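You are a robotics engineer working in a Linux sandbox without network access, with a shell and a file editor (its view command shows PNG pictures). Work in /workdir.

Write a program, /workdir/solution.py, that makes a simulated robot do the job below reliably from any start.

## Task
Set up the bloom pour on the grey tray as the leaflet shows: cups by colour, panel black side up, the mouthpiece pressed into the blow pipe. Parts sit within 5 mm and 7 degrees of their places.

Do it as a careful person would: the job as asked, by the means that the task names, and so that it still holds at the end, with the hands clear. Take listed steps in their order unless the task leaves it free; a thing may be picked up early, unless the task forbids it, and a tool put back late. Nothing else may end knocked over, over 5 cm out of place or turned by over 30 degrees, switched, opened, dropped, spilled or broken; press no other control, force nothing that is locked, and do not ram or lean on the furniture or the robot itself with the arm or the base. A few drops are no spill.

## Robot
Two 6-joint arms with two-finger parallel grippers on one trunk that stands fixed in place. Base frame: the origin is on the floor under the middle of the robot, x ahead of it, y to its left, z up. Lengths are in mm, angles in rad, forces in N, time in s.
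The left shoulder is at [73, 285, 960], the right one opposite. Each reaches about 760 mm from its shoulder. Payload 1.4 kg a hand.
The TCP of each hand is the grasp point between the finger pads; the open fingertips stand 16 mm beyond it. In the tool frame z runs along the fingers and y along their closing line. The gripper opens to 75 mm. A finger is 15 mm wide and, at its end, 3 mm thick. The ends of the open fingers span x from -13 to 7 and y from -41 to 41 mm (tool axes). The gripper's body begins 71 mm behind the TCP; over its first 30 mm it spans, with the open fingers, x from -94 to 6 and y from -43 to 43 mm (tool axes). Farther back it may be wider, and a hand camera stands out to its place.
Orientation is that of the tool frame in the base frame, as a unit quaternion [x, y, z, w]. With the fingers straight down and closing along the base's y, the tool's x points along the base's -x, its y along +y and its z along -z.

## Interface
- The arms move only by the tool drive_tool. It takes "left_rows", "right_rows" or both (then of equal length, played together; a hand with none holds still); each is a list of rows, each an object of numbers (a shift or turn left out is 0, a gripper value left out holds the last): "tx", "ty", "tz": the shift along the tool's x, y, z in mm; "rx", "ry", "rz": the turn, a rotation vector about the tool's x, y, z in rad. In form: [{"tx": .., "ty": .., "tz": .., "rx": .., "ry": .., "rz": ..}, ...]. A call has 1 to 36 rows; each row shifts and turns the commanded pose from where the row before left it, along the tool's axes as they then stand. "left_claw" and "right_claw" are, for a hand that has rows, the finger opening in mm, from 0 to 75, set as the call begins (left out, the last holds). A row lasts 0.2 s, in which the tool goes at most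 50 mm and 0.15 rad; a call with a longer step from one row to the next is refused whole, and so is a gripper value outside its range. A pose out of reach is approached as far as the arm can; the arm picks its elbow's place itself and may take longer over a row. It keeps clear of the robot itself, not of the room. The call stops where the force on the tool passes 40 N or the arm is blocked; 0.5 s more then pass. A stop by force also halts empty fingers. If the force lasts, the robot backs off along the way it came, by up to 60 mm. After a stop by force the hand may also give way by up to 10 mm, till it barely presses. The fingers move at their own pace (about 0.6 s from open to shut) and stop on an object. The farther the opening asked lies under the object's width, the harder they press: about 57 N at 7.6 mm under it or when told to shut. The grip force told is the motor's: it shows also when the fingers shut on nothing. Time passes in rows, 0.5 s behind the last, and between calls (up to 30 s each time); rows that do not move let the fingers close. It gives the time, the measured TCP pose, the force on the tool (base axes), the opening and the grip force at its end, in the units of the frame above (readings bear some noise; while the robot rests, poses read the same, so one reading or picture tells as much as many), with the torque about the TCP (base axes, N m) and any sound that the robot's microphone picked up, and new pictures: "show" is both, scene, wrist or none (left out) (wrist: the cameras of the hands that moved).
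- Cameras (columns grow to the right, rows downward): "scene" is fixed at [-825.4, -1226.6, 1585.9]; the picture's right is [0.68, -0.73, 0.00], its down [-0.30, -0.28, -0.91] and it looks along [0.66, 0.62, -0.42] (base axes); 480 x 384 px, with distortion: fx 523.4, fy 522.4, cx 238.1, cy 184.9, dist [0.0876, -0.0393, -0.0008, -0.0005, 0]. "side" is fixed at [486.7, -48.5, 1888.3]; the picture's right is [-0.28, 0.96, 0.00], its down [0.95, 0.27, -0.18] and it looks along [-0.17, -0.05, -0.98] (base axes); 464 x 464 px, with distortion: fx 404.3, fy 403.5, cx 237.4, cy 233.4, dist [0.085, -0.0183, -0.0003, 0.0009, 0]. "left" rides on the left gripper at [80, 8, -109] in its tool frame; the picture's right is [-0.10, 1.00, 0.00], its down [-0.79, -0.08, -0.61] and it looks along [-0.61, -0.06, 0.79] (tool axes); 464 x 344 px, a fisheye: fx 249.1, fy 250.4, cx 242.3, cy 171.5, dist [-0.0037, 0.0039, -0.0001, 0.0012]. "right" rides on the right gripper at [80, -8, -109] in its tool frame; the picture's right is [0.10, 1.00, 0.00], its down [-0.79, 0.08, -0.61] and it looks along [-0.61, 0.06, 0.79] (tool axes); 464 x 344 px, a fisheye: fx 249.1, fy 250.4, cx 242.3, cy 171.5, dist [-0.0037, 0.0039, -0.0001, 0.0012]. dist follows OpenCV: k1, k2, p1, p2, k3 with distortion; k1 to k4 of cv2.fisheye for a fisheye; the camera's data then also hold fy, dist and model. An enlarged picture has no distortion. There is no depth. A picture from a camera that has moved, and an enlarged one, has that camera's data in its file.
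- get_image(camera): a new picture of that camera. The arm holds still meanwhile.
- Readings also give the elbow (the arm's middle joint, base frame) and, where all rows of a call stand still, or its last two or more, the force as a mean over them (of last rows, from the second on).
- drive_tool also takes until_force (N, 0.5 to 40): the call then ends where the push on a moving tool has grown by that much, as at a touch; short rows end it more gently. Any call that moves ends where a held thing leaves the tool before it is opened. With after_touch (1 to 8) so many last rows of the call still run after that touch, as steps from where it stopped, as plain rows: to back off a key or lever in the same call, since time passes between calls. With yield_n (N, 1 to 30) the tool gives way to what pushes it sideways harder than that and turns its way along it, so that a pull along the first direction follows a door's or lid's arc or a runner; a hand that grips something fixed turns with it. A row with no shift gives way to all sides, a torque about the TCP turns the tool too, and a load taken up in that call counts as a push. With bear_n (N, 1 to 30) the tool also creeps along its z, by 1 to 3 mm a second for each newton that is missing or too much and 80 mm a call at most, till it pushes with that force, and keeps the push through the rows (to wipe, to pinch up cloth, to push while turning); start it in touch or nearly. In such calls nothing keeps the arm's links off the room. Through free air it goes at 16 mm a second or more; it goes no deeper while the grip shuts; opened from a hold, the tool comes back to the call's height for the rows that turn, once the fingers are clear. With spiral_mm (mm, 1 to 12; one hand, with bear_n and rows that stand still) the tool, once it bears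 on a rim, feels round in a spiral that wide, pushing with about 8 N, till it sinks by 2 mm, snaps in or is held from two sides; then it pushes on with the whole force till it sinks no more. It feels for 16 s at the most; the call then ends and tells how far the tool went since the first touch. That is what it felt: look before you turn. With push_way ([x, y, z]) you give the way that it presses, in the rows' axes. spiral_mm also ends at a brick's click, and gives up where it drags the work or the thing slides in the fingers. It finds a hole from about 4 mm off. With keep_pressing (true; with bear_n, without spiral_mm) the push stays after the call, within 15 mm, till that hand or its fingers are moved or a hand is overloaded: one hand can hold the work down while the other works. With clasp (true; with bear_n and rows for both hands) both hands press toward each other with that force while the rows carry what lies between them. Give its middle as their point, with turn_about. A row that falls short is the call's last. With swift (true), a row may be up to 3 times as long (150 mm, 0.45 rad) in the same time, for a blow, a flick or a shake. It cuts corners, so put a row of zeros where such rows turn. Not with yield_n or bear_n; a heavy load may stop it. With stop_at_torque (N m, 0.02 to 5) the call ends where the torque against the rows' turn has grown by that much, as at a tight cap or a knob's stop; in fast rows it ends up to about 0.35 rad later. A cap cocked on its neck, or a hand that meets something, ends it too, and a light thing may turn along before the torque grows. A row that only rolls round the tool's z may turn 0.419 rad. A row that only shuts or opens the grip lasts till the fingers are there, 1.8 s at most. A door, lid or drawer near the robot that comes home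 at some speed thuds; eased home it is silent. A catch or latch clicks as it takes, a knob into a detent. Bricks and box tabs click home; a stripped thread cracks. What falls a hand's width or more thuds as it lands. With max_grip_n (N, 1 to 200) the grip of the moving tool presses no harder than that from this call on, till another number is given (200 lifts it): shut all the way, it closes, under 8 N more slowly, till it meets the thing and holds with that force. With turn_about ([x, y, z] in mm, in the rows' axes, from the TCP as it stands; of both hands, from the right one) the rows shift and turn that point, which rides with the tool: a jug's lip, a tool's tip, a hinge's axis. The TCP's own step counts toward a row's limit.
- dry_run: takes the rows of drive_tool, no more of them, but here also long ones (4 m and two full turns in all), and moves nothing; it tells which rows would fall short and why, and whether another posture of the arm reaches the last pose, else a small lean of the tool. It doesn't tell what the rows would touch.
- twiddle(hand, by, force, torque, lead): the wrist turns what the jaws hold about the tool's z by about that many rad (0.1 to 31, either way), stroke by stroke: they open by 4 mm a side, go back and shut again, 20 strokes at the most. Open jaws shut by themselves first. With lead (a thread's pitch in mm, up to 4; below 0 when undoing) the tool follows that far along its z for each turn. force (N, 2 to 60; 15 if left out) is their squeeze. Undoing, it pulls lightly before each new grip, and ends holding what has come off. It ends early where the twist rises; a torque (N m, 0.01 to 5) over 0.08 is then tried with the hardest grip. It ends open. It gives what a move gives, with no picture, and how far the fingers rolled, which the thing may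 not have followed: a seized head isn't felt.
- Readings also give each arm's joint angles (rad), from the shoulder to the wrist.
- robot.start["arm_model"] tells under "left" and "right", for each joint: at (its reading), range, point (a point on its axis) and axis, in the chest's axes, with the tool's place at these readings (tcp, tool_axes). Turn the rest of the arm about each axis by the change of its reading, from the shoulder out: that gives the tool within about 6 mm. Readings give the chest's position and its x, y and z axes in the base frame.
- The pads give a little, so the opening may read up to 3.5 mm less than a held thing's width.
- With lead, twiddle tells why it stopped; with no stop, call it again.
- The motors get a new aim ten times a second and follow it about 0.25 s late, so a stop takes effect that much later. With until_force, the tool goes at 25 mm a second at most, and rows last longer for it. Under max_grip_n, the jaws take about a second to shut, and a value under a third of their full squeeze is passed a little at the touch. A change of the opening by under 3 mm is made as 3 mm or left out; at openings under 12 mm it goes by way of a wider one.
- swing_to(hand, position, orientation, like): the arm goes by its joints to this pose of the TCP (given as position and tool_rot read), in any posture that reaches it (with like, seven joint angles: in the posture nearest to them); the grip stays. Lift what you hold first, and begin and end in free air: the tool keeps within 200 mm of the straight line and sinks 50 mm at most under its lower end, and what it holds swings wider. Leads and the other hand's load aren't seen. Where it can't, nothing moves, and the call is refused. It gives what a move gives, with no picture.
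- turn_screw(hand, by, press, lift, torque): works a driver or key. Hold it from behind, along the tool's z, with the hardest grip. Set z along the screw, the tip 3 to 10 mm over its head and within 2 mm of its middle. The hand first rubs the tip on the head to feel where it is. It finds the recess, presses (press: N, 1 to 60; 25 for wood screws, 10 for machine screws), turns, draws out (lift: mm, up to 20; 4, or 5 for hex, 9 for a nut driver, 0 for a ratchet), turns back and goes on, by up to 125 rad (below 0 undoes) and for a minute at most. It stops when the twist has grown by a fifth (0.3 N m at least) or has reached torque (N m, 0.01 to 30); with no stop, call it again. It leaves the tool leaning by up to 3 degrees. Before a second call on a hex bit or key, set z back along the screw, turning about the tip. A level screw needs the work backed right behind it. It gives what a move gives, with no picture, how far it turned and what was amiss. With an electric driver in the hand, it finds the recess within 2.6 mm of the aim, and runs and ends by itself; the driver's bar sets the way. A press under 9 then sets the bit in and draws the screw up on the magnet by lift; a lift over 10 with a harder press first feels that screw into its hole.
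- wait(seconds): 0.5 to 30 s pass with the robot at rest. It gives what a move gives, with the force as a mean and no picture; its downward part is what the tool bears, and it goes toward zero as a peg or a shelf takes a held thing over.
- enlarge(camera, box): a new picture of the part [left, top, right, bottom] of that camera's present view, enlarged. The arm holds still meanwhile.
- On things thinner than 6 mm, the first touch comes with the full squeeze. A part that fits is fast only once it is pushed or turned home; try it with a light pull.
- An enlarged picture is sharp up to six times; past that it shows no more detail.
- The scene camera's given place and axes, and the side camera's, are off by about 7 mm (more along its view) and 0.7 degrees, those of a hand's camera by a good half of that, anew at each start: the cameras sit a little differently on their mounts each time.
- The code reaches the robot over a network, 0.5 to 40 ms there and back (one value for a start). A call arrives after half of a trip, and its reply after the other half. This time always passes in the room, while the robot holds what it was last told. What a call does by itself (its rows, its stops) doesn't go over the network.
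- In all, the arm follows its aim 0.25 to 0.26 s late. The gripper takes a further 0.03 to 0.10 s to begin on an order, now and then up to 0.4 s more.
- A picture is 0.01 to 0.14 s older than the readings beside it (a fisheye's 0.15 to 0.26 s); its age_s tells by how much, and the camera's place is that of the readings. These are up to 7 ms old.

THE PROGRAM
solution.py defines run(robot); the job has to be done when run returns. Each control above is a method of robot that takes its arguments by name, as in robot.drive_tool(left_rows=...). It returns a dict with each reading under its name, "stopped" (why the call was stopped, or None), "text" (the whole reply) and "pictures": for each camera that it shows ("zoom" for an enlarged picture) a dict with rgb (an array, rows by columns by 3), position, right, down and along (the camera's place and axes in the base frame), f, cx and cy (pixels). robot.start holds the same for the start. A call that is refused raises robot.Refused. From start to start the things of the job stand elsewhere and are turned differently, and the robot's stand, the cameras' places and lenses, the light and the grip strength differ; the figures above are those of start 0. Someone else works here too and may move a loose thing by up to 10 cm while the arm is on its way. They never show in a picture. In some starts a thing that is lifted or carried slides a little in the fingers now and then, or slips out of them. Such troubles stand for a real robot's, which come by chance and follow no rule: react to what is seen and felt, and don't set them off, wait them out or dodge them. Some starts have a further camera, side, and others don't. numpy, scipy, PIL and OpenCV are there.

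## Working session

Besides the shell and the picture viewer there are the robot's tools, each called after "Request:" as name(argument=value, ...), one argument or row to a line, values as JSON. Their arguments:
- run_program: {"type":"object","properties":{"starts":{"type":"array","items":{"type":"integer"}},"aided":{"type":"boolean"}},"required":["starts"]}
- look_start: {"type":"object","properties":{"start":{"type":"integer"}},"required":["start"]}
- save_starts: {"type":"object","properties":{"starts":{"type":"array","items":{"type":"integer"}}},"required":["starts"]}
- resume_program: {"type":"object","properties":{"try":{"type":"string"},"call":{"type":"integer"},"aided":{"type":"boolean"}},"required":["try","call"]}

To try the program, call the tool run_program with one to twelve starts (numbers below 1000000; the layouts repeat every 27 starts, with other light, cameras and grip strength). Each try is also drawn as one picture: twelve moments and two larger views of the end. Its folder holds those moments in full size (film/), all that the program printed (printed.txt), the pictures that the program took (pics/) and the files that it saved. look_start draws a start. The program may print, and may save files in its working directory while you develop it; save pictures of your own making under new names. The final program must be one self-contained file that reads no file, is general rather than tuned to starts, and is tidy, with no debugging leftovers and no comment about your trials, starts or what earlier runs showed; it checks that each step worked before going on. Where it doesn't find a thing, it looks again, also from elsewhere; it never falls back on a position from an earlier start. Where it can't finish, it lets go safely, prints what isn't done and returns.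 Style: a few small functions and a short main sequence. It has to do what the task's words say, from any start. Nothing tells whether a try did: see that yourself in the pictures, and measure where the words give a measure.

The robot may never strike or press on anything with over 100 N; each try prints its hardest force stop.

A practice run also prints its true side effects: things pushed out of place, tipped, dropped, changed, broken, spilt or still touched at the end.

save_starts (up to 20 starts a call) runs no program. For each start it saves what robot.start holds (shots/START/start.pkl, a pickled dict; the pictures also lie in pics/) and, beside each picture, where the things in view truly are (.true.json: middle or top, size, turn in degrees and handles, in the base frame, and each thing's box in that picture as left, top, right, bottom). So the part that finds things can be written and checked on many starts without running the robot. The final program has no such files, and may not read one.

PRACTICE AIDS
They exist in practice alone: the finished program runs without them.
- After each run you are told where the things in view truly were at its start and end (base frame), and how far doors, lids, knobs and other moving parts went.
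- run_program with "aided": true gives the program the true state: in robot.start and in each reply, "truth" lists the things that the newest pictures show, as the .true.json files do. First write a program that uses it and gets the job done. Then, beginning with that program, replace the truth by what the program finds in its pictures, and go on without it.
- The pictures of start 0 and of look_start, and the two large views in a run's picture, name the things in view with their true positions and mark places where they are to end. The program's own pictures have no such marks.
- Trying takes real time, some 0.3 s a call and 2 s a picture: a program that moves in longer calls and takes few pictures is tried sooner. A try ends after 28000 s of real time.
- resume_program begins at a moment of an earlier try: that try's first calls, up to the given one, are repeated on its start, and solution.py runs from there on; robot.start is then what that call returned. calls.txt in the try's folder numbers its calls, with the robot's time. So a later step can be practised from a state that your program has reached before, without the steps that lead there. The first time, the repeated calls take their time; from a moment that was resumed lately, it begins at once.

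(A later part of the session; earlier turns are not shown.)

```bash
cd /workdir; cat src/f_find.py src/g_plan.py
```

```text
# ---------------------------------------------------------------- looking, and finding the tray and the parts

def find_tray(bench, hand):
    """Finds the tray under the hand, and so gives the arm's model its first correction."""
    for position, yaw in (((220, -200, 40), -20), ((280, -260, 50), -40), ((200, -120, 50), 0)):
        hand.move(hand.own(position, yaw, 0))
        if not hand.find_fingers():
            continue
        view, offsets, guesses = hand.picture(), grid_offsets(140, 180, 5), []
        for turned in turn(2, np.radians(np.arange(-12, 13, 3))):
            scores = match_scores(view, placed(bench.marks.outline(view.pose[:3, 3])[::4], turned), 3, offsets)
            guesses.append((scores.max(), shift(offsets[scores.argmax()]) @ turned))
        pose = max(guesses, key=lambda guess: guess[0])[1]
        for _ in range(2):
            fit = Fit([view], bench.marks, pose, doubt(20, 5), (), WIDE)
            pose = fit.pose
        if fit.seen > 150 and fit.share > 0.55:
            weight, camera = np.linalg.inv(doubt(3, 1)), inverse(pose) @ view.pose
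            for k in range(4):
                hand.learn(weight, weight @ step_between(np.eye(4), hand.camera @ inverse(camera)), doubt(8 / 2 ** k, 3 / 2 ** k))
            hand.calibrate([view], bench.marks, (), FIT_NOISE)
            return
    raise Trouble("the tray was not found")


def glance(bench, hand, points=None):
    """The hand's picture, or its part round some points, with all that the robot itself screens."""
    view = hand.picture(points)
    view.screens += [solid.at(inverse(view.pose)) for solid in bench.robot_parts(hand)]
    return view


def look(bench, hand, points=np.zeros((0, 3))):
    """A picture, and an enlargement of the points if it shows them.

    The arm's model is corrected by the tray's marks and, where few of them show, by the things that stand about.
    """
    views = [glance(bench, hand)]
    if len(shown := points[views[0].holds(views[0].pixels(points), -10)]) > 1:
        views.append(glance(bench, hand, shown))
    bench.follow_loads()
    fit = hand.calibrate(views, bench.marks, bench.solids(), FIT_NOISE)
    if not fit.good or fit.seen < 180:
        bench.follow_loads()
        standing = [thing for thing in bench.things if thing.kind in (CUP, POT, BOTTLE) and thing.steady]
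        hand.calibrate(views[:1], together(standing), bench.solids(*standing) + bench.fixtures, doubt(0.8, 0.15))
    for view in views:
        view.pose = hand.camera
    bench.follow_loads()
    return views


def together(things):
    shape = Shape()
    for thing in things:
        shape.add(thing.shape, thing.pose)
    return shape


SIGHT = np.array([-0.34, 0.0, 0.94])


def go_to_see(bench, hand, points, distance, earlier=(), *without):
    """Takes the hand to where it sees the points and the tray well, away from the places of earlier views."""
    middle = np.mean(points, 0)
    turns = np.array([pointing(yaw, pitch) for yaw in ALL_ROUND for pitch in np.radians((-30, -15, 0, 15, 30, 45))])
    poses = np.vstack([shift(middle) @ turns @ shift(-share * distance * SIGHT - hand.mount[:3, 3]) for share in (0.85, 1, 1.2)])
    poses = poses[bench.slack(hand, poses, hand.gap, bench.obstacles(hand)) > 10]
    marks, solids, costs = bench.marks.outline(900 * Z)[::12, POINT], bench.solids(*without) + bench.robot_parts(hand), []
    for pose in poses:
        hand.lens.pose = pose @ hand.mount
        eye = hand.lens.pose[:3, 3]
        shown, tray = (np.mean(hand.lens.shows(each, 10) & ~hidden(each, eye, solids, 0)) for each in (points, marks))
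        sameness = sum(np.exp(-np.linalg.norm(eye - view.pose[:3, 3]) / 90) for view in earlier)
        effort = np.linalg.norm(step_between(hand.pose, pose) * np.repeat((1, 150), 3)) / 1500
        slant = 1 - unit(eye - middle)[2]
        costs.append(2 * sameness + effort + 2 * slant + np.linalg.norm(eye - middle) / distance - 2 * min(0.4, tray) - 3 * shown)
    for pose in poses[np.argsort(costs)[:5]]:
        try:
            bench.travel(hand, pose)
        except NoWay:
            continue
        return
    raise NoWay(f"the {hand.side} arm finds no place to look from")


def look_over(bench, hand, spot, half, earlier, *without):
    """A picture of a square of the board."""
    go_to_see(bench, hand, patch(spot, half), 220 + half, earlier, *without)
    return look(bench, hand)[0]


def patch(middle, half):
    return grid_offsets(half, half, half / 2) + (*middle[:2], 20)


def explore(bench, hand):
    """Calibrates the arm over the tray, and returns views of its side of the board."""
    find_tray(bench, hand)
    views = []
    for x, y in ((0, 0), (0, 60), (-60, 290), (60, 290), (-60, 310), (80, 310)):
        views.append(look_over(bench, hand, (x, y * hand.sign), 105, views))
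    bench.park(hand)
    return views


TILE = 45


def within_sight(views, point):
    return [view for view in views if np.linalg.norm(view.pose[:3, 3] - point) < 520]


def likely_poses(views, shape, tiles, yaws, others):
    """For each tile and yaw the pose where the shape matches the views best; the best come first."""
    offsets, guesses = grid_offsets(TILE // 2 - 1, TILE // 2 - 1, 3), []
    for tile, yaw in itertools.product(tiles, yaws):
        pose, scores = shift(tile) @ turn(2, yaw), np.zeros(len(offsets))
        for view in within_sight(views, tile):
            edges = visible_edges(view, shape, pose, others)
            sparse = edges[::len(edges) // 60 + 1]
            if len(edges):
                scores += match_scores(view, placed(sparse, pose), 2, offsets) * len(edges) / len(sparse)
        guesses.append((-scores.max(), shift(offsets[scores.argmax()]) @ pose))
    return [pose for _, pose in sorted(guesses, key=lambda guess: guess[0])]


def search(bench, views, kind, shape, tiles, count, *without):
    """The poses of up to `count` upright things of a shape, apart from the things already known."""
    others, tried, found = bench.solids(*without), [np.full(3, np.inf)], []
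    taken = [thing.pose[:3, 3] for thing in bench.things if thing not in without]
    yaws = np.arange(0, np.pi, np.pi / 5) if kind in (PANEL, STICK) else [0]
    for pose in likely_poses(views, shape, tiles, yaws, others):
        if len(tried) <= 2 * count + 6 and np.linalg.norm(np.array(tried) - pose[:3, 3], axis=1).min() > 9:
            tried.append(pose[:3, 3])
            near = within_sight(views, pose[:3, 3])
            fit = Fit(near, shape, pose, doubt((5, 5, 0.5), (0.3, 0.3, 15)), others)
            fit = Fit(near, shape, fit.pose, doubt((5, 5, 0.5), (0.3, 0.3, 15)), others)
            match = pose_scores(near, shape, fit.pose, np.zeros((1, 6)), others, 0.5)[0]
            if fit.seen > 60 and fit.share > 0.55 and match > 0.28 * fit.expected:
                found.append((match * fit.share, upright(fit.pose)))
    poses = []
    for _, pose in sorted(found, key=lambda each: -each[0]):
        if len(poses) < count and all(np.linalg.norm(pose[:3, 3] - spot) > 22 for spot in taken):
            poses.append(pose)
            taken.append(pose[:3, 3])
    return poses


LID_COLOURS = {"yellow": (0.9, 0.9, 0.2), "pink": (0.85, 0.2, 0.45), "purple": (0.4, 0.25, 0.75),
               "white": (1, 1, 1), "black": (0.2, 0.2, 0.2)}


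def lid_colour(bench, views, cup):
    """The colour of the lid's middle against its white rim, from the views that glint least."""
    ratios = []
    for view in within_sight(views, cup.pose[:3, 3]):
        circles = [carry(cup.pose, radius * spokes(24) + 50 * Z) for radius in (15.5, 22)]
        shown = view.shows(circles[1]) & ~hidden(circles[1], view.pose[:3, 3], bench.solids(cup), 1)
        if shown.mean() > 0.6:
            middle, rim = (np.median(view.colours(view.pixels(circle[shown])), 0) for circle in circles)
            ratios.append(middle / rim)
    return np.percentile(ratios, 25, axis=0) if ratios else np.full(3, 0.6)


def with_slot_found(views, pose, others):
    """The pose of a cup, turned to where the views from above show its slot."""
    steps = np.outer(np.radians(sorted(range(-90, 90, 3), key=abs)), np.r_[0, 0, 0, Z])
    steep = [view for view in views if unit(view.pose[:3, 3] - carry(pose, [50 * Z])[0])[2] > 0.3]
    return pose @ moved_by(steps[pose_scores(steep, slot_shape(), pose, steps, others, 0.8).argmax()])


def name_cups(bench, views):
    cups = bench.all(CUP)
    colours = np.array([lid_colour(bench, views, cup) for cup in cups])
    for k, paint in zip(*linear_sum_assignment(((colours[:, None] - list(LID_COLOURS.values())) ** 2).sum(2))):
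        cup = cups[k]
        cup.paint = list(LID_COLOURS)[paint]
        cup.shape = cup_shape(cup.paint, slot=True)
        cup.put(with_slot_found(within_sight(views, cup.pose[:3, 3]), cup.pose, bench.solids(cup)))


def reconcile(bench, views):
    """Lets the views and the things found in them correct each other."""
    landmarks = together(bench.things).add(bench.marks)
    for view in views:
        if (fit := Fit([view], landmarks, np.eye(4), doubt(2, 0.4), bench.holders)).good:
            view.pose = inverse(fit.pose) @ view.pose
    for thing in bench.things:
        near = within_sight(views, thing.pose[:3, 3])
        if thing.kind is STICK:
            follow_holder(bench, near, thing)
        elif (fit := Fit(near, thing.shape, thing.pose, doubt((2, 2, 0.2), (0.2, 0.2, 4)), bench.solids(thing))).good:
            thing.put(upright(fit.pose))


def find_things(bench, views, tiles):
    """Adds the things that are still missing, as far as the views show them; tells whether all are there."""
    for kind in KINDS * 2:
        if (missing := kind.count - len(bench.all(kind))):
            for pose in search(bench, views, kind, kind.sought, tiles + kind.level * Z, missing):
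                bench.add(Thing(kind, pose))
            reconcile(bench, views)
    return all(len(bench.all(kind)) == kind.count for kind in KINDS)


def survey(bench):
    """Finds the tray and every part, with more views of the board for as long as a part is missing."""
    views = [view for hand in bench.hands for view in explore(bench, hand)]
    tiles = grid_offsets(4 * TILE, 10 * TILE, TILE)
    beside_tray = tiles[np.abs(tiles[:, 1]) > 150]
    for y in (380, 230, 300, 80, None):
        if find_things(bench, views, beside_tray if y == 380 else tiles):
            name_cups(bench, views)
            bench.unexplored = []
            return
        for hand in bench.hands if y else ():
            for x in (-100, 100):
                views.append(look_over(bench, hand, (x, y * hand.sign), 70, views))
            bench.park(hand)
    raise Trouble("not found: " + ", ".join(kind.name for kind in KINDS if len(bench.all(kind)) < kind.count))


# ---------------------------------------------------------------- keeping track of the parts

def outline_points(thing):
    return carry(thing.pose, thing.kind.skin)


def follow_holder(bench, views, stick):
    """A stick's own outline tells little of its turn, but the holder that it stands in does."""
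    foot = carry(stick.pose, [15 * Z])
    others = [solid for solid in bench.solids() if solid.distance(foot)[0] > 0 or solid in stick.solids]
    fit = best_fit(views, STICK.holder, upright(stick.pose), doubt((2.5, 2.5, 1), (0.3, 0.3, 6)), others)
    if fit.good:
        stick.put(upright(fit.pose))


def refit(bench, views, thing):
    """Measures a resting thing anew, near where it was; returns the fit."""
    others, wobble = bench.solids(thing) + bench.fixtures, thing.kind.wobble
    if thing.kind is STICK and not (thing.place and thing.place.base):
        follow_holder(bench, views, thing)
    spread = doubt((2.5, 2.5, 1), (wobble, wobble, 0.7 if thing.kind is STICK else 5))
    fit = best_fit(views, thing.shape, thing.pose, spread, others)
    if fit.good and thing.kind is CUP:
        turned = with_slot_found(views, fit.pose, others)
        fit = Fit(views, thing.shape, turned, doubt(1, (0.2, 0.2, 4)), others)
    if fit.good:
        thing.put(fit.pose)
        thing.steady = True
    return fit


def measure_hold(bench, views, hand):
    """Measures how the thing sits in the fingers.

    It can slide along the pads and swing about their line, which shows only as long as its foot is in the picture.
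    """
    thing = hand.held
    squeeze = np.diag([1, 0.95 if thing.kind is POT else 1, 1, 1])
    shape = Shape().add(thing.shape, squeeze @ hand.hold)
    free = 1 if hand.sees(hand.hold[:3, 3]) else 0.1
    spread = doubt(3, 1.2) if thing.kind is PANEL else doubt((1.5 * free, 0.6, 1.5 * free), (0.8, 2.5 * free, 1))
    fit = best_fit(views, shape, hand.pose, spread, bench.solids(thing) + bench.fixtures)
    if fit.good:
        hand.hold = inverse(hand.pose) @ fit.pose @ hand.hold
        thing.put(hand.pose @ hand.hold)
    return fit


def is_gone(bench, views, thing):
    spread = doubt(1.5, (thing.kind.wobble, thing.kind.wobble, 0.5))
    return best_fit(views, thing.shape, thing.pose, spread, bench.solids(thing) + bench.fixtures).refuted


def sightings(bench, views, thing, within):
    """The pose, if any, where the views show the thing standing, up to so far (mm) from where it was."""
    tiles = grid_offsets(4 * TILE, 10 * TILE, TILE)
    tiles[:, 2] = np.where(over_tray(tiles), PANEL_PLACE[2] if thing.kind is PANEL else FLOOR, thing.kind.level)
    near = tiles[np.linalg.norm((tiles - thing.pose[:3, 3])[:, :2], axis=1) < within]
    return search(bench, views, thing.kind, cup_shape(thing.paint) if thing.paint else thing.kind.sought, near, 1, thing)


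def found_at(bench, views, thing, pose):
    last = thing.pose
    thing.put(pose)
    if refit(bench, views, thing).good:
        thing.place = thing.place if pose is last else None
        return True
    thing.put(last)
    return False


def relocate(bench, thing, *hints):
    """Looks for a thing that was not seen where it should be: there and around first, then all over the board."""
    spot, views, thing.steady = thing.pose[:3, 3] * (1, 1, 0), [], False
    bench.unexplored = [Solid(box(spot - (130, 130, 0), spot + (130, 130, thing.kind.level + np.ptp(thing.kind.corners[:, 2]))))]
    hands = sorted(bench.hands, key=lambda hand: -hand.sign * spot[1])
    looks = [(hands[0], spot)] * 3 + [(hand, (x, y * hand.sign)) for hand in hands for y in (300, 60) for x in (-70, 70)]
    for count, (hand, at) in enumerate(looks):
        bench.park(bench.other(hand))
        views.append(look_over(bench, hand, at, 100, views, thing))
        if (any(found_at(bench, views, thing, pose) for pose in hints or [thing.pose])
                or count and any(found_at(bench, views, thing, pose) for pose in sightings(bench, views, thing, 170 if count < 3 else 1000))
                or count == 2 and thing.place and not is_gone(bench, views, thing)):
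            bench.unexplored = []
            return
    raise Lost(f"the {thing} was not found again")
# ---------------------------------------------------------------- choosing hands and grasps

HOVER = 16.0
EASY, SECOND_LEG, LEEWAY_COST, BLIND_COST = 22.0, 6.0, 3.0, 1.5


@dataclass
class Stances:
    """For each grasp of a kind, relative to the resting thing: where the fingers shut or open, and where they pass."""
    costs: np.ndarray
    tools: np.ndarray
    entries: np.ndarray


def stances(bench, hand, thing, rest, lyings, gap, height):
    """For each grasp the best posture at a thing that rests in one of the `lyings`; the cost is infinite where room lacks."""
    kind = thing.kind
    variants = [(lying @ tools, lying @ entries, cost + more) for lying, more in lyings
                for tools, entries, cost in kind.postures(kind.tools, over_tray(rest[:3, 3]))]
    tools, entries, extra = (np.array(column) for column in zip(*variants))
    obstacles, slack = bench.obstacles(hand, thing), np.full(tools.shape[:2], AMPLE)
    passing = [rest @ entries @ shift(-share * kind.back * Z) for share in (1, 0.5, 0)]
    for poses in [rest @ tools, raised(rest @ tools, height), raised(rest @ tools, height / 2), *passing]:
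        left = slack >= TIGHT
        slack[left] = np.minimum(slack[left], bench.slack(hand, poses[left], gap, obstacles))
    costs = np.where(slack >= TIGHT, 60 / (np.abs(slack) + 2), np.inf) + extra[:, None]
    angles = hand.angles_for(rest @ tools)
    costs += 0.5 * np.abs(angles[..., 5]) + 40 * overreach(angles) + BLIND_COST * ~hand.sees(inverse(kind.tools)[:, :3, 3])
    best = costs.argmin(0), np.arange(len(kind.tools))
    return Stances(costs[best], tools[best], entries[best])


def taking(bench, thing, rest):
    kind = thing.kind
    return {hand: stances(bench, hand, thing, rest, [(np.eye(4), 0)], kind.opening, kind.lift) for hand in bench.hands}


def leaving(bench, thing, place):
    kind = thing.kind
    spins = turn(2, np.arange(kind.spins) * 2 * np.pi / kind.spins)
    lyings = [(spin, 0) for spin in spins] + [(play @ spin, LEEWAY_COST) for play in place.leeway for spin in spins]
    return {hand: stances(bench, hand, thing, place.pose, lyings, kind.release, place.depth + HOVER) for hand in bench.hands}


class Leg:
    """One hand takes a thing from a resting pose and brings it to a place, by the best grasp not ruled out."""

    def __init__(self, thing, rest, place, starts, ends):
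        self.thing, self.rest, self.place, self.starts, self.ends = thing, rest, place, starts, ends
        self.costs = np.array([starts[hand].costs + ends[hand].costs + thing.kind.costs for hand in starts]) + thing.shunned
        self.select()

    def select(self):
        side, grasp = self.choice = np.unravel_index(self.costs.argmin(), self.costs.shape)
        self.cost, self.hand, self.grasp = self.costs.min(), list(self.starts)[side], self.thing.kind.tools[grasp]
        start, end = self.starts[self.hand], self.ends[self.hand]
        self.take, self.come, self.leave, self.go = (poses[grasp] for poses in (start.tools, start.entries, end.tools, end.entries))

    def undone(self):
        """The leg that puts the thing back where it was taken."""
        leg = copy.copy(self)
        leg.place, leg.leave, leg.go = Place(self.rest, self.thing.kind.lift - HOVER, 1.0), self.take, self.come
        return leg

    def has_route(self, bench):
        """Tells whether the thing can be carried so; if not, the next best grasp is selected."""
        kind = self.thing.kind
        lifted, above = raised(self.rest @ self.take, kind.lift), raised(self.place.pose @ self.leave, self.place.depth + HOVER)
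        if bench.route(self.hand, lifted, above, kind.width, self.thing, inverse(self.grasp)):
            return True
        self.costs[self.choice] = np.inf
        self.select()
        return False


def total(legs):
    return sum(leg.cost + SECOND_LEG for leg in legs) - SECOND_LEG


def slot_of(cup):
    slants = [shift(25 * Z) @ turn(0, tilt) @ turn(2, twist) @ shift(-25 * Z) for tilt in (-0.04, 0.04) for twist in (-0.06, 0.06)]
    return Place(shift(3 * Z) @ turn(2, np.pi / 2), 47, 0.8, cup, leeway=slants, limits=(7, 9))


def stops(bench, thing, place):
    """Places where the thing may be put down on its way, to be taken anew."""
    if thing.kind is STICK:
        taken = np.array([place.pose] + [stick.pose for stick in bench.all(STICK)])[:, :3, 3]
        slots = [Place(home, 30, 0.4) for home in bench.homes[STICK]] + [slot_of(cup) for cup in bench.all(CUP)]
        return [slot for slot in slots if np.linalg.norm(taken - slot.pose[:3, 3], axis=1).min() > 15]
    if thing.kind is PANEL:
        return [Place(place.pose @ shift(x * X) @ turn(2, yaw)) for x in (0, 30) for yaw in (-0.3, 0.0, 0.4)]
    spots = grid_offsets(140, 375, 25)
    spots[:, 2] = FLOOR * over_tray(spots)
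    room = np.min([solid.distance(spots + 6 * Z) for solid in bench.solids(thing) + bench.fixtures], 0)
    spots = bench.random.permutation(spots[room > np.abs(thing.kind.corners[:, :2]).max() + 8])
    return [] if thing.kind.holder else [Place(shift(spot) @ turn(2, bench.random.uniform(0, np.pi))) for spot in spots[:24]]


def choose(bench, pairs):
    """The easiest way, as one or two legs, to bring one of the things to its place; empty if there is none."""
    starts = {thing: taking(bench, thing, thing.pose) for thing in dict(pairs)}
    ends = {pair: leaving(bench, *pair) for pair in pairs}
    ways = [[Leg(thing, thing.pose, place, starts[thing], ends[thing, place])] for thing, place in pairs]
    detours = ([Leg(thing, thing.pose, stop, starts[thing], leaving(bench, thing, stop)),
                Leg(thing, stop.pose, place, taking(bench, thing, stop.pose), ends[thing, place])]
               for thing, place in pairs for stop in stops(bench, thing, place))
    for _ in range(30):
        if min(map(total, ways)) > EASY:
            ways.extend(detours)
        way = min(ways, key=total)
        if np.isinf(total(way)):
            break
        if all(leg.has_route(bench) for leg in way):
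            return way
    return []
```

```bash
cd /workdir; cat x/dbg.py; echo ------; cat x/s2.py; echo ------; cat mk.sh lg.sh lk.sh; echo -----; cat x/s6.py; echo ----; cat x/s7.py
```

```text
import pickle, time, sys, traceback
np.set_printoptions(precision=1, suppress=True, linewidth=200)
LOG=[]; DEG=np.array([1,1,1,57.3,57.3,57.3]); T0=time.time(); CALLS=[0]; BENCH=[]
def P(x,y,z,yaw=0,pitch=0): return shift((x,y,z))@pointing(np.radians(yaw),np.radians(pitch))
TRUTH=[]; TIMES={}; DBG=open('dbg.txt','w')
def dbg(*a): print(*a,file=DBG,flush=True)
class Counted:
    def __init__(s,r): s.r=r; s.start=r.start; s.Refused=r.Refused
    def __getattr__(s,n):
        def f(**k):
            t=time.time()
            try: a=getattr(s.r,n)(**k); CALLS[0]+=1; TIMES[n]=TIMES.get(n,0)+np.array([1,time.time()-t])
            except s.Refused as e: CALLS[0]+=1; dbg('   REFUSED',CALLS[0],n,str(e)[:200]); raise
            if 'truth' in a and n in('get_image','enlarge'): TRUTH[:]=a['truth']
            if a.get('stopped'): dbg('   STOP',CALLS[0],a['stopped'])
            if 'out of reach' in a.get('text',''): dbg('   REACH',CALLS[0],a['text'][a['text'].find('out of reach'):][:160])
            if n in('drive_tool','swing_to'):
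                for line in a['text'].split('\n'):
                    if line and not line.startswith(('left_','right_','time_s','chest','stopped','left joints allow','right joints allow','stops so far')) and 'out of reach' not in line: dbg('   TEXT',CALLS[0],line[:250])
            return a
        return f
def wrap(owner,name,after):
    old=getattr(owner,name) if not isinstance(owner,dict) else owner[name]
    def new(*a,**k):
        r=old(*a,**k); after(r,*a,**k); return r
    new.__name__=name
    if isinstance(owner,dict): owner[name]=new
    else: setattr(owner,name,new)
def _pic(v,self,around=None):
    f=sys._getframe(1); names=[]
    while f and len(names)<4:
        if f.f_code.co_name not in('new','look','<listcomp>'): names.append(f.f_code.co_name)
        f=f.f_back
    LOG.append(dict(tag='<'.join(names),side=self.side,v=v,tool=self.pose,angles=self.angles,gap=self.gap,mount=self.mount,held=str(self.held),hold=self.hold,t=self.reply['time_s'],call=CALLS[0],things=snap()))
def snap(): return [(t.kind.name,t.paint,t.pose) for t in BENCH[0].things] if BENCH else []
def resnap():
    for l in LOG[-2:]:
        if l['t']==LOG[-1]['t']: l['things']=snap()
wrap(Hand,'picture',_pic)
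wrap(Bench,'__init__',lambda r,self,*a: BENCH.append(self))
def fs(f): return f'{f.seen}/{f.share:.2f}'
wrap(Hand,'calibrate',lambda f,self,*a: f.expected and dbg(f'  #{len(LOG)-1} cal{"" if a[3] is FIT_NOISE else 2} {self.side[0]} {fs(f)}',f.step*DEG))
_creep=Hand.creep
def creep(self,goal,tol=3.0,point=np.zeros(3),*a):
    c=CALLS[0]; start=self.pose; TR.clear(); r=_creep(self,goal,tol,point,*a)
    p0,p1=carry(start,[point])[0],carry(goal,[point])[0]; u=unit(p1-p0); d=np.array([carry(T,[point])[0]-p0 for T in TR]); w=np.linalg.norm(d-np.outer(d@u,u),axis=1).max() if len(TR) else 0
    dbg(f'  creep {np.linalg.norm(p1-p0):.0f}mm n{CALLS[0]-c}','' if r else 'FAIL',carry(self.pose,[point])[0]-p1,f'w{w:.1f} f{np.linalg.norm(self.reply[self.side+"_force"]):.0f}'); return r
Hand.creep=creep; TR=[]
wrap(Hand,'nudge',lambda r,self,*a,**k: TR.append(self.pose))
wrap(Hand,'grip',lambda r,self,o,*a: dbg(f"  grip {o:.0f} -> {self.gap:.1f} {self.reply[self.side+'_grasp_force']:.1f}N z {self.pose[2,3]:.1f}"))
MOVES=[]
def _fr(r,self,aims): MOVES.append(dict(side=self.side,aims=aims,motors=self.motor_angles(),held=str(self.held),t=self.reply['time_s'],force=self.reply[self.side+'_force'],gap=self.gap,squeeze=self.squeeze,torque=self.reply[self.side+'_wrist_torque'],call=CALLS[0],leads=self.leads.copy(),stopped=self.reply['stopped']))
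wrap(Hand,'follow_readings',_fr)
G=globals()
def terr(t):
    h=BENCH[0].hands[1]; d=np.round((np.array([47.7,73.1])-h.errors[PLACE][:2])/50)*50; o=np.r_[d+(342.3,-3.1),729]
    mid={'cup':25,'bottle':42,'pot':30,'panel':3,'stick':65,'pipe':73}.get(t.kind.name)
    c=[x for x in TRUTH if t.kind.name in x['name'] and (not t.paint or t.paint in x['name'])]
    if not c or mid is None: return ''
    p=carry(t.pose,[mid*Z])[0]+o; x=min(c,key=lambda x:np.linalg.norm(p-x['centre'])); return 'ERR'+str(p-x['centre'])
wrap(G,'refit',lambda f,b,v,t: (dbg(f'  #{len(LOG)-1} refit {t} {fs(f)}',f.step*DEG,'->',t.pose[:3,3],f'yaw {np.degrees(heading(t.pose)):.0f} lean {np.degrees(lean(t.pose)):.1f}',terr(t)),resnap()))
wrap(G,'measure_hold',lambda f,b,v,h: (dbg(f'  #{len(LOG)-1} hold {fs(f)}',f.step*DEG,terr(h.held)),resnap()))
_bring=bring
def bring(b,l):
    save(b); T=l.rest@l.take; y=T[:3,1]
    dbg(f"== call {CALLS[0]} t{time.time()-T0:.0f} {l.hand.side} {l.thing} {l.rest[:2,3]} -> {l.place.pose[:3,3]} cost {l.cost:.0f} yaw {np.degrees(np.arctan2(-y[0],y[1])):.0f} pitch {np.degrees(np.arccos(-T[2,2])):.0f} h {l.grasp[2,3]:.0f}")
    NOW[:]=[l.thing]
    return _bring(b,l)
NOW=[]
def panel_truth(h,tag):
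    if not(NOW and NOW[0].kind is PANEL and 'truth' in h.robot.start): return
    T=h.robot.get_image(camera='scene')['truth']; hh=BENCH[0].hands[1]; o=np.r_[np.round((np.array([47.7,73.1])-hh.errors[PLACE][:2])/50)*50+(342.3,-3.1),729]
    dbg('  TRUE',tag,[(np.round(np.array(t['centre'])-o,1).tolist(),t.get('yaw')) for t in T if 'panel' in t['name'] or 'pot' in t['name'] and tag!='x'],'belief',carry(h.pose@h.hold if h.held else NOW[0].pose,[3*Z])[0])
_grip=Hand.grip
def grip(h,o,*a):
    m=o==0 or h.held
    if m: panel_truth(h,'before')
    _grip(h,o,*a)
    if m: panel_truth(h,'after')
Hand.grip=grip
wrap(G,'let_go',lambda r,b,h,*a: panel_truth(h,'away'))
_print=print
def print(*a,**k):
    _print(*a,**k)
    if 'file' not in k: dbg('  SAY',*a)
wrap(G,'take_hold',lambda r,h,*a: dbg(f'  took {h.gap} {h.squeeze}N z {h.pose[2,3]:.0f}'))
wrap(G,'put',lambda r,b,l: dbg(f'  PUT {l.thing} misfit',np.round(misfit(l.thing,l.place),1)))
_relocate=relocate
def relocate(b,t,*h): dbg(f'  RELOCATE {t}'); _relocate(b,t,*h); dbg(f'  found {t}',t.pose[:3,3])
HAND_KEYS=('errors','covariance','leads','aim','angles','mount')
def save(b):
    st=dict(hands=[{k:getattr(h,k) for k in HAND_KEYS} for h in b.hands],things=[(t.kind.name,t.paint,t.pose,t.place and (b.things.index(t.place.base) if t.place.base else -1)) for t in b.things],
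            holders=[(s.corners,s.planes) for s in b.holders],homes={k.name:v for k,v in b.homes.items()},replies=[{k:v for k,v in h.reply.items() if k!='pictures'} for h in b.hands],start=START[0],calls=CALLS[0])
    pickle.dump(st,open(f'state{CALLS[0]}.pkl','wb'))
START=[]
def make_bench(robot,state=None):
    robot=Counted(robot)
    if state: st=pickle.load(open(state,'rb')); robot.start=st['start']; CALLS[0]=st['calls']
    START.append(robot.start)
    b=Bench([Hand(robot,s) for s in ('left','right')])
    if state:
        for h,d,r in zip(b.hands,st['hands'],st['replies']): h.__dict__.update(d); h.reply=r
        for n,p,pose,placed_ in st['things']:
            t=Thing([k for k in KINDS if k.name==n][0],pose); t.paint=p; t.place=None if placed_ is None or placed_ is False else Place(pose)
            if p: t.shape=cup_shape(p,True)
            b.things.append(t)
        for t in b.all(STICK):
            for c in b.all(CUP):
                if t.place and np.linalg.norm((t.pose-c.pose)[:2,3])<15: t.place.base=c; t.place.offset=inverse(c.pose)@t.pose
        b.holders=[Solid(*s) for s in st['holders']]; b.homes={k:st.get('homes',{'stick':st.get('stick_holders')}).get(k.name,[]) for k in KINDS}; b.unexplored=[]
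    return b
def dump():
    for l in LOG:
        l['view']={k:x for k,x in l.pop('v').__dict__.items() if k!='images'}; l['view']['screens']=[(s.corners.astype('f4'),s.planes.astype('f4')) for s in l['view']['screens']]
    pickle.dump((LOG,[(h.errors,h.leads) for h in BENCH[0].hands]),open('log.pkl','wb')); pickle.dump(MOVES,open('moves.pkl','wb'))
------
STATE=None
STEPS=[]
_run=run
def final_truth(robot):
    if 'truth' not in robot.start or not BENCH: return
    seen={}
    for cam in ('scene','side','left','right'):
            for t in robot.get_image(camera=cam)['truth']: seen[t['name'],tuple(t['centre'])]=t
    hh=BENCH[0].hands[1]; o=np.r_[np.round((np.array([47.7,73.1])-hh.errors[PLACE][:2])/50)*50+(342.3,-3.1),729]
    spots=dict(cup=list(RINGS.values()),stick=list(RINGS.values()),bottle=[BOTTLE_RING],pot=DISCS,panel=[PANEL_PLACE],pipe=[SOCKET])
    for k,S in spots.items():
        out=[]
        for t in seen.values():
            if k in t['name']:
                d=(np.array(t['centre'])-o-S)[:,:2]; d=d[np.linalg.norm(d,axis=1).argmin()]
                out.append(f"({d[0]:.1f},{d[1]:.1f}|{t.get('yaw',0):.0f}|{t.get('tilt',0)})")
        dbg('  END',k,*out)
def run(robot):
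    try:
        if not STATE: START.append(robot.start); _run(Counted(robot))
        else:
            bench=make_bench(robot,STATE)
            for k in STEPS: fill(bench,*leaflet_steps(bench)[k])
            if 6 in STEPS: inspect(bench); print(not_done(bench))
    except Exception: traceback.print_exc(limit=-3)
    finally: final_truth(robot); dump(); print('real',round(time.time()-T0),'cpu',round(time.process_time()))
------
#!/bin/bash
# mk.sh STATE|None "steps"
cd /workdir
S=$1; [ "$S" != None ] && S="'/workdir/runs/$1'"
sed -i "s#^STATE=.*#STATE=$S#; s#^STEPS=.*#STEPS=[$2]#" x/s2.py
python build.py x/dbg.py x/s2.py; date
#!/bin/bash
# lg.sh RUN [grep-pattern] : compact debug log
grep -v -e "#[0-9]* cal" -e "joints allow" -e "stops so far" runs/$1/dbg.txt | sed -e 's/\[ */[/g; s/  */ /g; s/ \]/]/g; s/-0\. /0 /g; s/\. / /g; s/\.\]/]/g'
#!/bin/bash
./lg.sh $1 | grep -e "^==" -e FAIL -e STOP -e TEXT -e REACH -e REFUSED -e RELOC -e found -e PUT -e SAY -e END | sed -E "s/stopped in row [0-9]+ .(left|right) hand.: //; s/; the commanded.*//" | sed 's/^== call/==/; s/ cost / c/; s/ yaw / y/; s/ pitch / p/; s/ PUT .* misfit/ P/' | awk '/^==/{printf "\n"} {printf "%s;", $0}' | cut -c1-${2:-330}; echo
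-----
def origin(): return np.r_[np.round((np.array([47.7,73.1])-BENCH[0].hands[1].errors[PLACE][:2])/50)*50+(342.3,-3.1),729]
def true_pot(T,p): return min((x for x in T if 'pot' in x['name']),key=lambda x:np.linalg.norm(p+origin()-x['centre']))
def pose_for(bench,h,t,rel,pitch,z):
    y0=true_pot(TRUTH,t.pose[:3,3])['yaw']+rel
    T=np.array([shift(t.pose[:3,3]+z*Z)@pointing(np.radians(y0+k),np.radians(pitch)) for k in range(0,360,30)])
    ok=np.minimum(bench.slack(h,T,75,bench.obstacles(h,t)),bench.slack(h,raised(T,35),75,bench.obstacles(h,t)))
    return T[np.argmax(ok-4*np.abs(h.angles_for(T)[:,5]))]
def rel_state(h):
    x=true_pot(h.reply['truth'],h.pose[:3,3]); p=carry(inverse(h.pose),[np.array(x['centre'])-origin()])[0]
    return f"{p[0]:.0f},{p[1]:.0f},{p[2]:.0f}y{(np.degrees(heading(h.pose))-x['yaw']+15)%30-15:.0f}t{x.get('tilt',0)}q{h.squeeze}"
def run(robot):
  bench=make_bench(robot); rng=np.random.default_rng(int(abs(robot.start['left_position'][0])*100)); TAB={}
  try:
    for h in bench.hands[::-1]: h.move(h.rest,rests=0)
    survey(bench); T1=time.time(); n=0
    for k,t in enumerate(sorted(bench.all(POT),key=lambda t:abs(t.pose[1,3]-200))[:2]):
      h=bench.hands[0]; h.grip(75)
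      try:
        while time.time()-T1<SPAN:
          rel=(0,15)[n%2]; n+=1
          look_over(bench,h,t.pose[:2,3],60,[])
          if not refit(bench,look(bench,h,outline_points(t)),t).good: relocate(bench,t); continue
          T=pose_for(bench,h,t,rel,0,56); bench.travel(h,raised(T,35)); refit(bench,look(bench,h,outline_points(t)),t)
          T=pose_for(bench,h,t,rel,0,56); h.creep(raised(T,25)); h.creep(T,1.5); take_hold(h,POT,T)
          h.held,h.hold,t.steady=t,inverse(h.pose)@t.pose,False
          if not h.grips: h.held=None; h.grip(75); h.creep(raised(T,30)); continue
          h.creep(raised(T,35)); glance(bench,h); base=h.pose; out=[rel_state(h)]
          for rep in range(24):
            goal=base@turn(2,rng.uniform(-0.6,0.6)); goal[:3,3]=(rng.uniform(-60,40),(-70,90)[rep%2],rng.uniform(95,150))
            if bench.slack(h,goal[None],64,bench.obstacles(h,t))[0]<12: continue
            try: bench.travel(h,goal)
            except NoWay: continue
            except Trouble as e: out.append('LOST')
            out.append(rel_state(h)); TAB[rel]=TAB.get(rel,0)+np.array([1,not h.grips])
            if not h.grips: break
          dbg('  E',rel,*out); print(rel,len(out)-1,out[0],*out[-3:])
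          if h.grips:
            goal=base.copy(); goal[:3,3]=(-40,20,91); bench.travel(h,goal); h.creep(raised(goal,-30)); bench.follow_loads(); t.put(upright(t.pose)); let_go(bench,h,h,75,h.pose)
          else:
            bench.follow_loads(); h.grip(75); h.held=None; relocate(bench,t)
      except (Trouble,Lost) as e: print(repr(e)); bench.unexplored=[]
  except Exception as e: traceback.print_exc(limit=-2)
  print({k:v.tolist() for k,v in TAB.items()}); dump()
SPAN=700
----
RUN,CALL,VAR='050_start0',450,'kinds'
PLAN=[('x',(-120,0,0,0),36),('a',(-60,-110,0,-0.4),36)]
FAR=1
def run(robot):
    M=pickle.load(open(f'/workdir/runs/{RUN}/moves.pkl','rb')); m=[m for m in M if m['call']==CALL][0]
    f=max((f for f in glob.glob(f'/workdir/runs/{RUN}/state*.pkl') if int(f.split('state')[1][:-4])<CALL),key=lambda f:int(f.split('state')[1][:-4]))
    now=robot.start; b=make_bench(robot,f); h=b.hands[m['side']=='right']; h.reply=now; h.angles=h.motor_angles(); A=m['aims']; h.aim=A[0]
    o=np.r_[np.round((np.array([47.7,73.1])-b.hands[1].errors[PLACE][:2])/50)*50+(342.3,-3.1),729]
    def tell(tag):
        T=robot.get_image(camera='scene')['truth']; x=min((x for x in T if 'pot' in x['name']),key=lambda x:np.linalg.norm(h.pose[:3,3]+o-x['centre']))
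        print(tag,f"t{h.reply['time_s']:.1f}",h.pose[:3,3],'rel',carry(inverse(h.pose),[np.array(x['centre'])-o])[0],x['yaw'],x.get('tilt'),h.gap,h.squeeze,(h.reply['stopped'] or '')[8:18]); return h.reply['stopped']
    tell('start')
    if VAR=='same': h.play(list(A[1:])); tell('end')
    if VAR=='steps':
        for k in range(1,16):
            h.play([A[k]])
            if tell(k): break
    if VAR=='fine':
        h.play(list(A[1:6])); tell(5)
        for k,a in enumerate(np.linspace(A[5],A[8],19)[1:]):
            h.play([a]); robot.get_image(camera='left')
            if tell(k) or h.squeeze<0.5: break
    if VAR=='passes':
        W=[h.root(h.errors)@forward(a+h.errors[ZEROS],h.errors[STRETCH])@moved_by(h.errors[FLANGE]) for a in A]; out=[]
        for k,div in enumerate([3]*8+[1]*14):
            idx=np.arange(0,12.01,1/div); idx=idx[::-1] if k%2 else idx
            S=[np.array([np.interp(i,range(len(A)),A[:,j]) for j in range(6)]) for i in idx[1:]]
            s=h.play(S); out.append(f"{div}:{h.squeeze}"+('S' if s else ''))
            if s or k in(7,21): tell(k)
            if s and h.squeeze<0.5: break
        print(*out)
    if VAR=='factors':
        W=[h.root(h.errors)@forward(a+h.errors[ZEROS],h.errors[STRETCH])@moved_by(h.errors[FLANGE]) for a in A]; out=[]
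        h.play(list(A[1:4]))
        for name,dz,roll,n in PLAN:
            S=[h.angles_for(raised(w,dz))+np.r_[0,0,0,0,0,roll] for w in W[3:13]]
            h.play(list(np.linspace(h.aim,S[0],6)[1:]))
            for k in range(n):
                s=h.play(S[-2::-1] if k%2 else S[1:]); out.append(f"{name}{h.squeeze}"+('S' if s else ''))
                if s and h.squeeze<0.5: tell(k); print(h.reply['text'][-200:]); print(*out); return
        print(*out)
    if VAR=='regrasp':
        W=[h.root(h.errors)@forward(a+h.errors[ZEROS],h.errors[STRETCH])@moved_by(h.errors[FLANGE]) for a in A]
        def pot():
            x=min((x for x in robot.get_image(camera='scene')['truth'] if 'pot' in x['name']),key=lambda x:np.linalg.norm(h.pose[:3,3]+o-x['centre'])); return np.array(x['centre'])-o,x['yaw']
        yaw0=heading(h.pose)+np.pi; h.leads=0.75*usual_leads(h.angles)
        for gap,dyaw,pitch,z,n in PLAN:
            c,y=pot(); h.creep(raised(h.pose,30-c[2]),2); h.grip(75); c,y=pot()
            T=shift((c[0],c[1],z))@pointing(yaw0+np.radians(y+101+dyaw),np.radians(pitch))
            if pitch or dyaw: h.creep(h.pose@shift(-30*Z)); h.move(T@shift(-32*Z))
            h.creep(T,1); h.grip(gap); q=h.squeeze; h.creep(raised(h.pose,35)); tell(f'{gap},{dyaw},{pitch},{z} q{q}')
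            rel=inverse(raised(W[0],-10))@h.pose if pitch or dyaw or z!=56 else np.eye(4); S=[h.angles_for(w@rel) for w in W[:13]]; back=h.pose
            if pot()[0][2]<45: print('not lifted'); h.creep(T); continue
            h.play([S[0]]); st=0
            for k in range(2*n):
                s=h.play(S[-2::-1] if k%2 else S[1:]); st+=bool(s)
                if s:
                    if np.linalg.norm(pot()[0]-h.pose[:3,3])>50: tell(f'LOST {k}'); return
                    h.play(list(np.linspace(h.aim,S[0] if k%2 else S[-1],10)[1:]))
            tell(f'ok stops {st}'); h.move(back)
    if VAR=='kinds':
        h.leads=0.75*usual_leads(h.angles); h.move(raised(h.pose,70),pace=10); FAR and (h.creep(shift((-50,-100,0))@h.pose),h.move(shift((-40,-80,0))@h.pose,pace=5),tell('far')); T=h.pose; out=[]
        for name,D,n in PLAN:
            for k in range(n):
                s=h.move(T if k%2 else shift(D[:3])@T@turn(2,D[3]),rests=0); out.append(f"{name}{h.squeeze}"+('S' if s else ''))
                if s and h.squeeze<0.3: tell(k); print(*out); return
        print(*out); tell('end')
    if VAR=='wait':
        h.reply=robot.wait(seconds=8); tell('waited'); h.play(list(A[1:])); tell('end')
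    if VAR=='high':
        up=[h.angles_for(raised(h.root(h.errors)@forward(a+h.errors[ZEROS],h.errors[STRETCH])@moved_by(h.errors[FLANGE]),min(40,14*k))) for k,a in enumerate(A)]
        h.play(up[1:]); tell('end')
import glob
```

```bash
cd /workdir; ls runs | tail -32 | tr '\n' ' '; for r in $(ls -d runs/05[2-9]* runs/060*); do echo "## $r"; cut -c1-260 $r/printed.txt | tail -22; done
```

```text
046_start3 046_start7 046_start8 047_start0 047_start13 047_start4 047_start7 048_start0 048_start13 048_start2 048_start7 049_start0 049_start13 049_start2 049_start5 050_start0 050_start13 050_start4 050_start7 051_start0 051_start13 051_start2 051_start5 052_start0 053_start0 054_start0 055_start0 056_start0 057_start0 058_start0 059_start0 060_start0 ## runs/052_start0
start t532.5 [130.8 237.9  90.3] rel [ 1.2 -2.2 24.3] -101.0 0 64.4 3.1 
end t536.5 [ 37.4  55.8 158.3] rel [ 61.4  28.1 102.9] -71.0 31 64.0 0.0 
## runs/053_start0
start t532.5 [130.8 237.9  90.3] rel [ 1.2 -2.2 24.3] -101.0 0 64.4 3.1 
1 t533.3 [133.9 237.  111.5] rel [ 1.2 -1.6 23.5] -101.0 1 64.4 1.8 
2 t534.1 [133.5 237.  133.7] rel [ 1.2 -2.2 23.6] -101.0 1 64.4 2.9 
3 t534.8 [135.7 236.3 157.3] rel [ 2.  -1.5 23.2] -101.0 1 64.4 2.6 
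4 t535.5 [120.6 212.1 158.1] rel [ 1.1 -3.9 25.1] -98.0 0 64.4 2.3 
5 t536.3 [104.8 184.6 156.6] rel [ 0.7 -1.9 23.6] -92.0 0 64.4 2.0 
6 t538.5 [ 92.2 154.5 163. ] rel [136.2  17.5 131.7] 117.0 180 64.0 0.1 
7 t539.2 [ 77.6 131.7 161.8] rel [152.2  47.  130.7] 117.0 180 64.0 0.0 
8 t540.0 [ 65.4 105.8 160.6] rel [167.3  81.7 128.9] 117.0 180 64.0 0.0 
9 t540.9 [ 49.   76.2 161.1] rel [174.7 128.3 130.2] 117.0 180 64.0 0.1 
10 t541.7 [ 35.7  52.1 161. ] rel [177.2 166.  129.9] 117.0 180 64.0 0.1 
11 t542.6 [ 22.1  23.3 161. ] rel [172.8 212.4 129.6] 117.0 180 64.0 0.0 
12 t543.4 [ 12.2   0.1 160.7] rel [167.8 247.1 129. ] 117.0 180 64.0 0.0 
13 t544.1 [  4.7   2.5 138.6] rel [150.1 255.3 111.9] 117.0 180 64.0 0.0 
14 t544.8 [  5.3   1.9 114.4] rel [151.  255.9  87.2] 117.0 180 64.0 0.0 
15 t545.6 [ 5.9  1.  90.2] rel [152.5 256.1  63.1] 117.0 180 64.0 0.0 
## runs/054_start0
start t532.5 [130.8 237.9  90.3] rel [ 1.2 -2.2 24.3] -101.0 0 64.4 3.1 
end t536.6 [  6.1   0.2 126.6] rel [ 2.4 -1.1 23.6] -54.0 0 64.4 2.3 
## runs/055_start0
start t532.5 [130.8 237.9  90.3] rel [ 1.2 -2.2 24.3] -101.0 0 64.4 3.1 
5 t534.1 [105.2 183.4 155.8] rel [-0.9 -2.6 23.8] -93.0 0 64.4 1.9 
0 t534.8 [101.6 180.4 155.8] rel [ 1.  -0.8 23.8] -90.0 0 64.4 2.5 
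1 t535.5 [ 99.5 176.8 155.7] rel [ 1.7 -1.6 22.7] -89.0 0 64.4 2.6 
2 t536.4 [ 96.8 172.5 156.2] rel [ 1.9 -0.8 23.2] -88.0 0 64.4 2.5 
3 t537.1 [ 95.1 168.3 156.6] rel [ 2.2 -1.  23.6] -87.0 0 64.4 2.6 
4 t537.9 [ 92.9 163.7 157.3] rel [ 1.8 -1.  22.3] -86.0 0 64.4 2.0 
5 t538.6 [ 91.9 159.  159.9] rel [ 1.8 -2.1 22.9] -85.0 1 64.4 2.3 
6 t539.4 [ 89.1 154.6 159.8] rel [ 2.3 -2.1 22.8] -84.0 1 64.4 1.7 
7 t540.1 [ 86.6 150.6 159.8] rel [ 2.1 -1.6 22.8] -83.0 1 64.4 2.2 
8 t540.9 [ 86.5 144.5 163.7] rel [ 1.4 -1.9 22.7] -83.0 1 64.4 1.9 
9 t541.6 [ 84.  139.9 163.9] rel [ 1.8 -1.1 22.8] -82.0 1 64.4 2.7 
10 t542.4 [ 81.1 136.1 164. ] rel [ 1.7 -1.3 22.9] -81.0 1 64.4 2.2 
11 t543.1 [ 78.9 132.3 163.6] rel [ 2.7 -1.7 23.6] -80.0 1 64.4 2.3 
12 t543.9 [ 74.5 126.4 162. ] rel [ 2.1 -0.3 22.9] -79.0 1 64.4 2.6 
13 t544.7 [ 72.6 123.  162.4] rel [ 2.9 -1.2 23.3] -78.0 1 64.4 2.2 
14 t545.4 [ 71.5 116.6 162. ] rel [ 2.  -0.4 23. ] -77.0 1 64.4 1.7 
15 t546.2 [ 69.1 113.6 162.4] rel [ 2.2 -0.9 23.4] -76.0 0 64.4 2.9 
16 t546.9 [ 66.5 110.1 161.1] rel [ 2.7 -1.  23. ] -76.0 0 64.4 2.6 
17 t547.8 [ 64.5 105.5 161.2] rel [ 2.4 -1.1 23.2] -75.0 0 64.4 1.9 
## runs/056_start0
start t532.5 [130.8 237.9  90.3] rel [ 1.2 -2.2 24.3] -101.0 0 64.4 3.1 
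4 t569.7 [ 76.2 129.7 161.4] rel [ 62.6 185.2 135.5] 106.0 107 64.0 0.0 
3:1.8 3:2.5 3:2.3 3:2.8 3:0.0S
## runs/057_start0
start t532.5 [130.8 237.9  90.3] rel [ 1.2 -2.2 24.3] -101.0 0 64.4 3.1 
14 t571.1 [ 59.8  97.6 201.6] rel [154.6 124.6 171.4] 128.0 180 64.0 0.0 
t_joint angles: [-0.017, -0.429, 0.0, 1.997, 1.061, 1.534, 0.035]
right_elbow: [-30.1, -297.9, 1200.0]
chest position: [0.0, 0.1, 960.0]
chest axes: [[1.0, 0.0, 0.0], [0.0, 1.0, 0.0], [0.0, 0.0, 1.0]]
a2.6 a2.7 a2.3 a2.0 a2.9 a2.3 a2.7 a2.4 a2.2 a2.3 a2.6 a2.3 a2.2 a2.7 a0.0S
## runs/058_start0
start t532.5 [130.8 237.9  90.3] rel [ 1.2 -2.2 24.3] -101.0 0 64.4 3.1 
66,0,0,56 q0.6 t550.4 [127.1 238.4  89.4] rel [ 0.6 -1.2 24.4] -101.0 0 66.1 1.1 
ok stops 0 t645.2 [133.9 236.6 116.2] rel [ 3.6 -2.  25.1] -100.0 2 66.1 0.7 
65,0,0,56 q1.4 t687.6 [121.5 239.8  89.4] rel [ 0.2 -1.7 25.4] -103.0 0 65.2 1.4 
ok stops 0 t782.4 [132.9 236.6 115.6] rel [ 2.7 -1.  25.6] -102.0 2 65.2 0.2 
64,0,0,56 q2.5 t805.2 [115.9 243.2  89.8] rel [-0.3 -1.1 24.8] -103.0 0 64.4 1.9 
ok stops 0 t900.1 [134.3 238.  117.3] rel [ 2.3 -1.5 25.3] -100.0 1 64.4 1.8 
## runs/059_start0
start t532.5 [130.8 237.9  90.3] rel [ 1.2 -2.2 24.3] -101.0 0 64.4 3.1 
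12 t642.2 [ 16.9 239.7 154.3] rel [  3.3  52.9 123.8] -113.0 0 64.0 0.1 
z2.9 z2.4 z2.7 z3.2 z2.6 z2.1 z2.1 z2.7 z2.0 z3.4 z1.9 z2.2 z2.3 z2.2 z2.4 z2.5 z2.8 z2.6 z2.5 z2.3 z1.8 z1.9 z2.0 z2.9 r2.3 r2.5 r2.2 r2.7 r1.8 r2.5 r2.3 r2.4 r2.2 r2.4 r2.8 r1.8 r2.3 r2.0 r2.4 r2.4 r2.2 r2.7 r2.0 r2.2 r2.3 r2.7 r2.9 r2.3 x2.3 x2.5 x2.2 x2.3 
## runs/060_start0
start t532.5 [130.8 237.9  90.3] rel [ 1.2 -2.2 24.3] -101.0 0 64.4 3.1 
far t551.5 [ 57.3  89.8 159.3] rel [222.1 -19.7 122.4] -171.0 107 64.0 0.0 
x0.0 x0.0 x0.1 x0.0 x0.0 x0.1 x0.1 x0.0 x0.0 x0.1 x0.2 x0.1 x0.1 x0.1 x0.0 x0.0 x0.1 x0.1 x0.1 x0.0 x0.1 x0.1 x0.0 x0.0 x0.1 x0.0 x0.1 x0.1 x0.1 x0.0 x0.1 x0.0 x0.0 x0.1 x0.1 x0.1 a0.0 a0.1 a0.1 a0.0 a0.1 a0.1 a0.0 a0.1 a0.0 a0.1 a0.0 a0.1 a0.1 a0.1 a0.2 a0.1 
end t660.0 [ 52.3  91.1 158.8] rel [220.1  -4.6 124.3] -171.0 107 64.0 0.1 
```

```bash
cd /workdir; ls runs/050_start0 | tr '\n' ' '; grep -n "def pot_shape" -A14 src/b_shapes.py; grep -h " hold " runs/0[34]*/dbg.txt runs/050*/dbg.txt | wc -l
```

```text
calls.txt dbg.txt film film.png log.pkl moves.pkl pics printed.txt solution.py state150.pkl state211.pkl state263.pkl state313.pkl state34.pkl state365.pkl state425.pkl state44.pkl state97.pkl 187:def pot_shape():
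188-    shape = Shape().body(lathe((47.2, 0.5), (47.2, 2)), LIGHT).body(lathe((42.3, 2), (42.3, 7), (39.6, 11)))
189-    shape.body(lathe((39.6, 11), (34.2, 45.6)), DARK).body(lathe((34.2, 45.6), (32.3, 53.5)), LIGHT)
190-    return shape.body(lathe((29.5, 53.5), (27.8, 60.3))).circle(28, 60, LIGHT, keep=far_side)
191-
192-
193-def panel_shape():
194-    return Shape().body(np.vstack([spokes(120) * (74.5, 109.5, 1) + z * Z for z in (1, 5)]), BLACK)
195-
196-
197-def stick_shape():
198-    """A flat stick, wide along x."""
199-    end = 9 * spokes(16)[:9, [0, 2, 1]]
200-    rim = np.vstack([9 * Z - end, 121 * Z + end])
201-    return Shape().body(np.vstack([rim - Y, rim + Y]), ANY)
414
```

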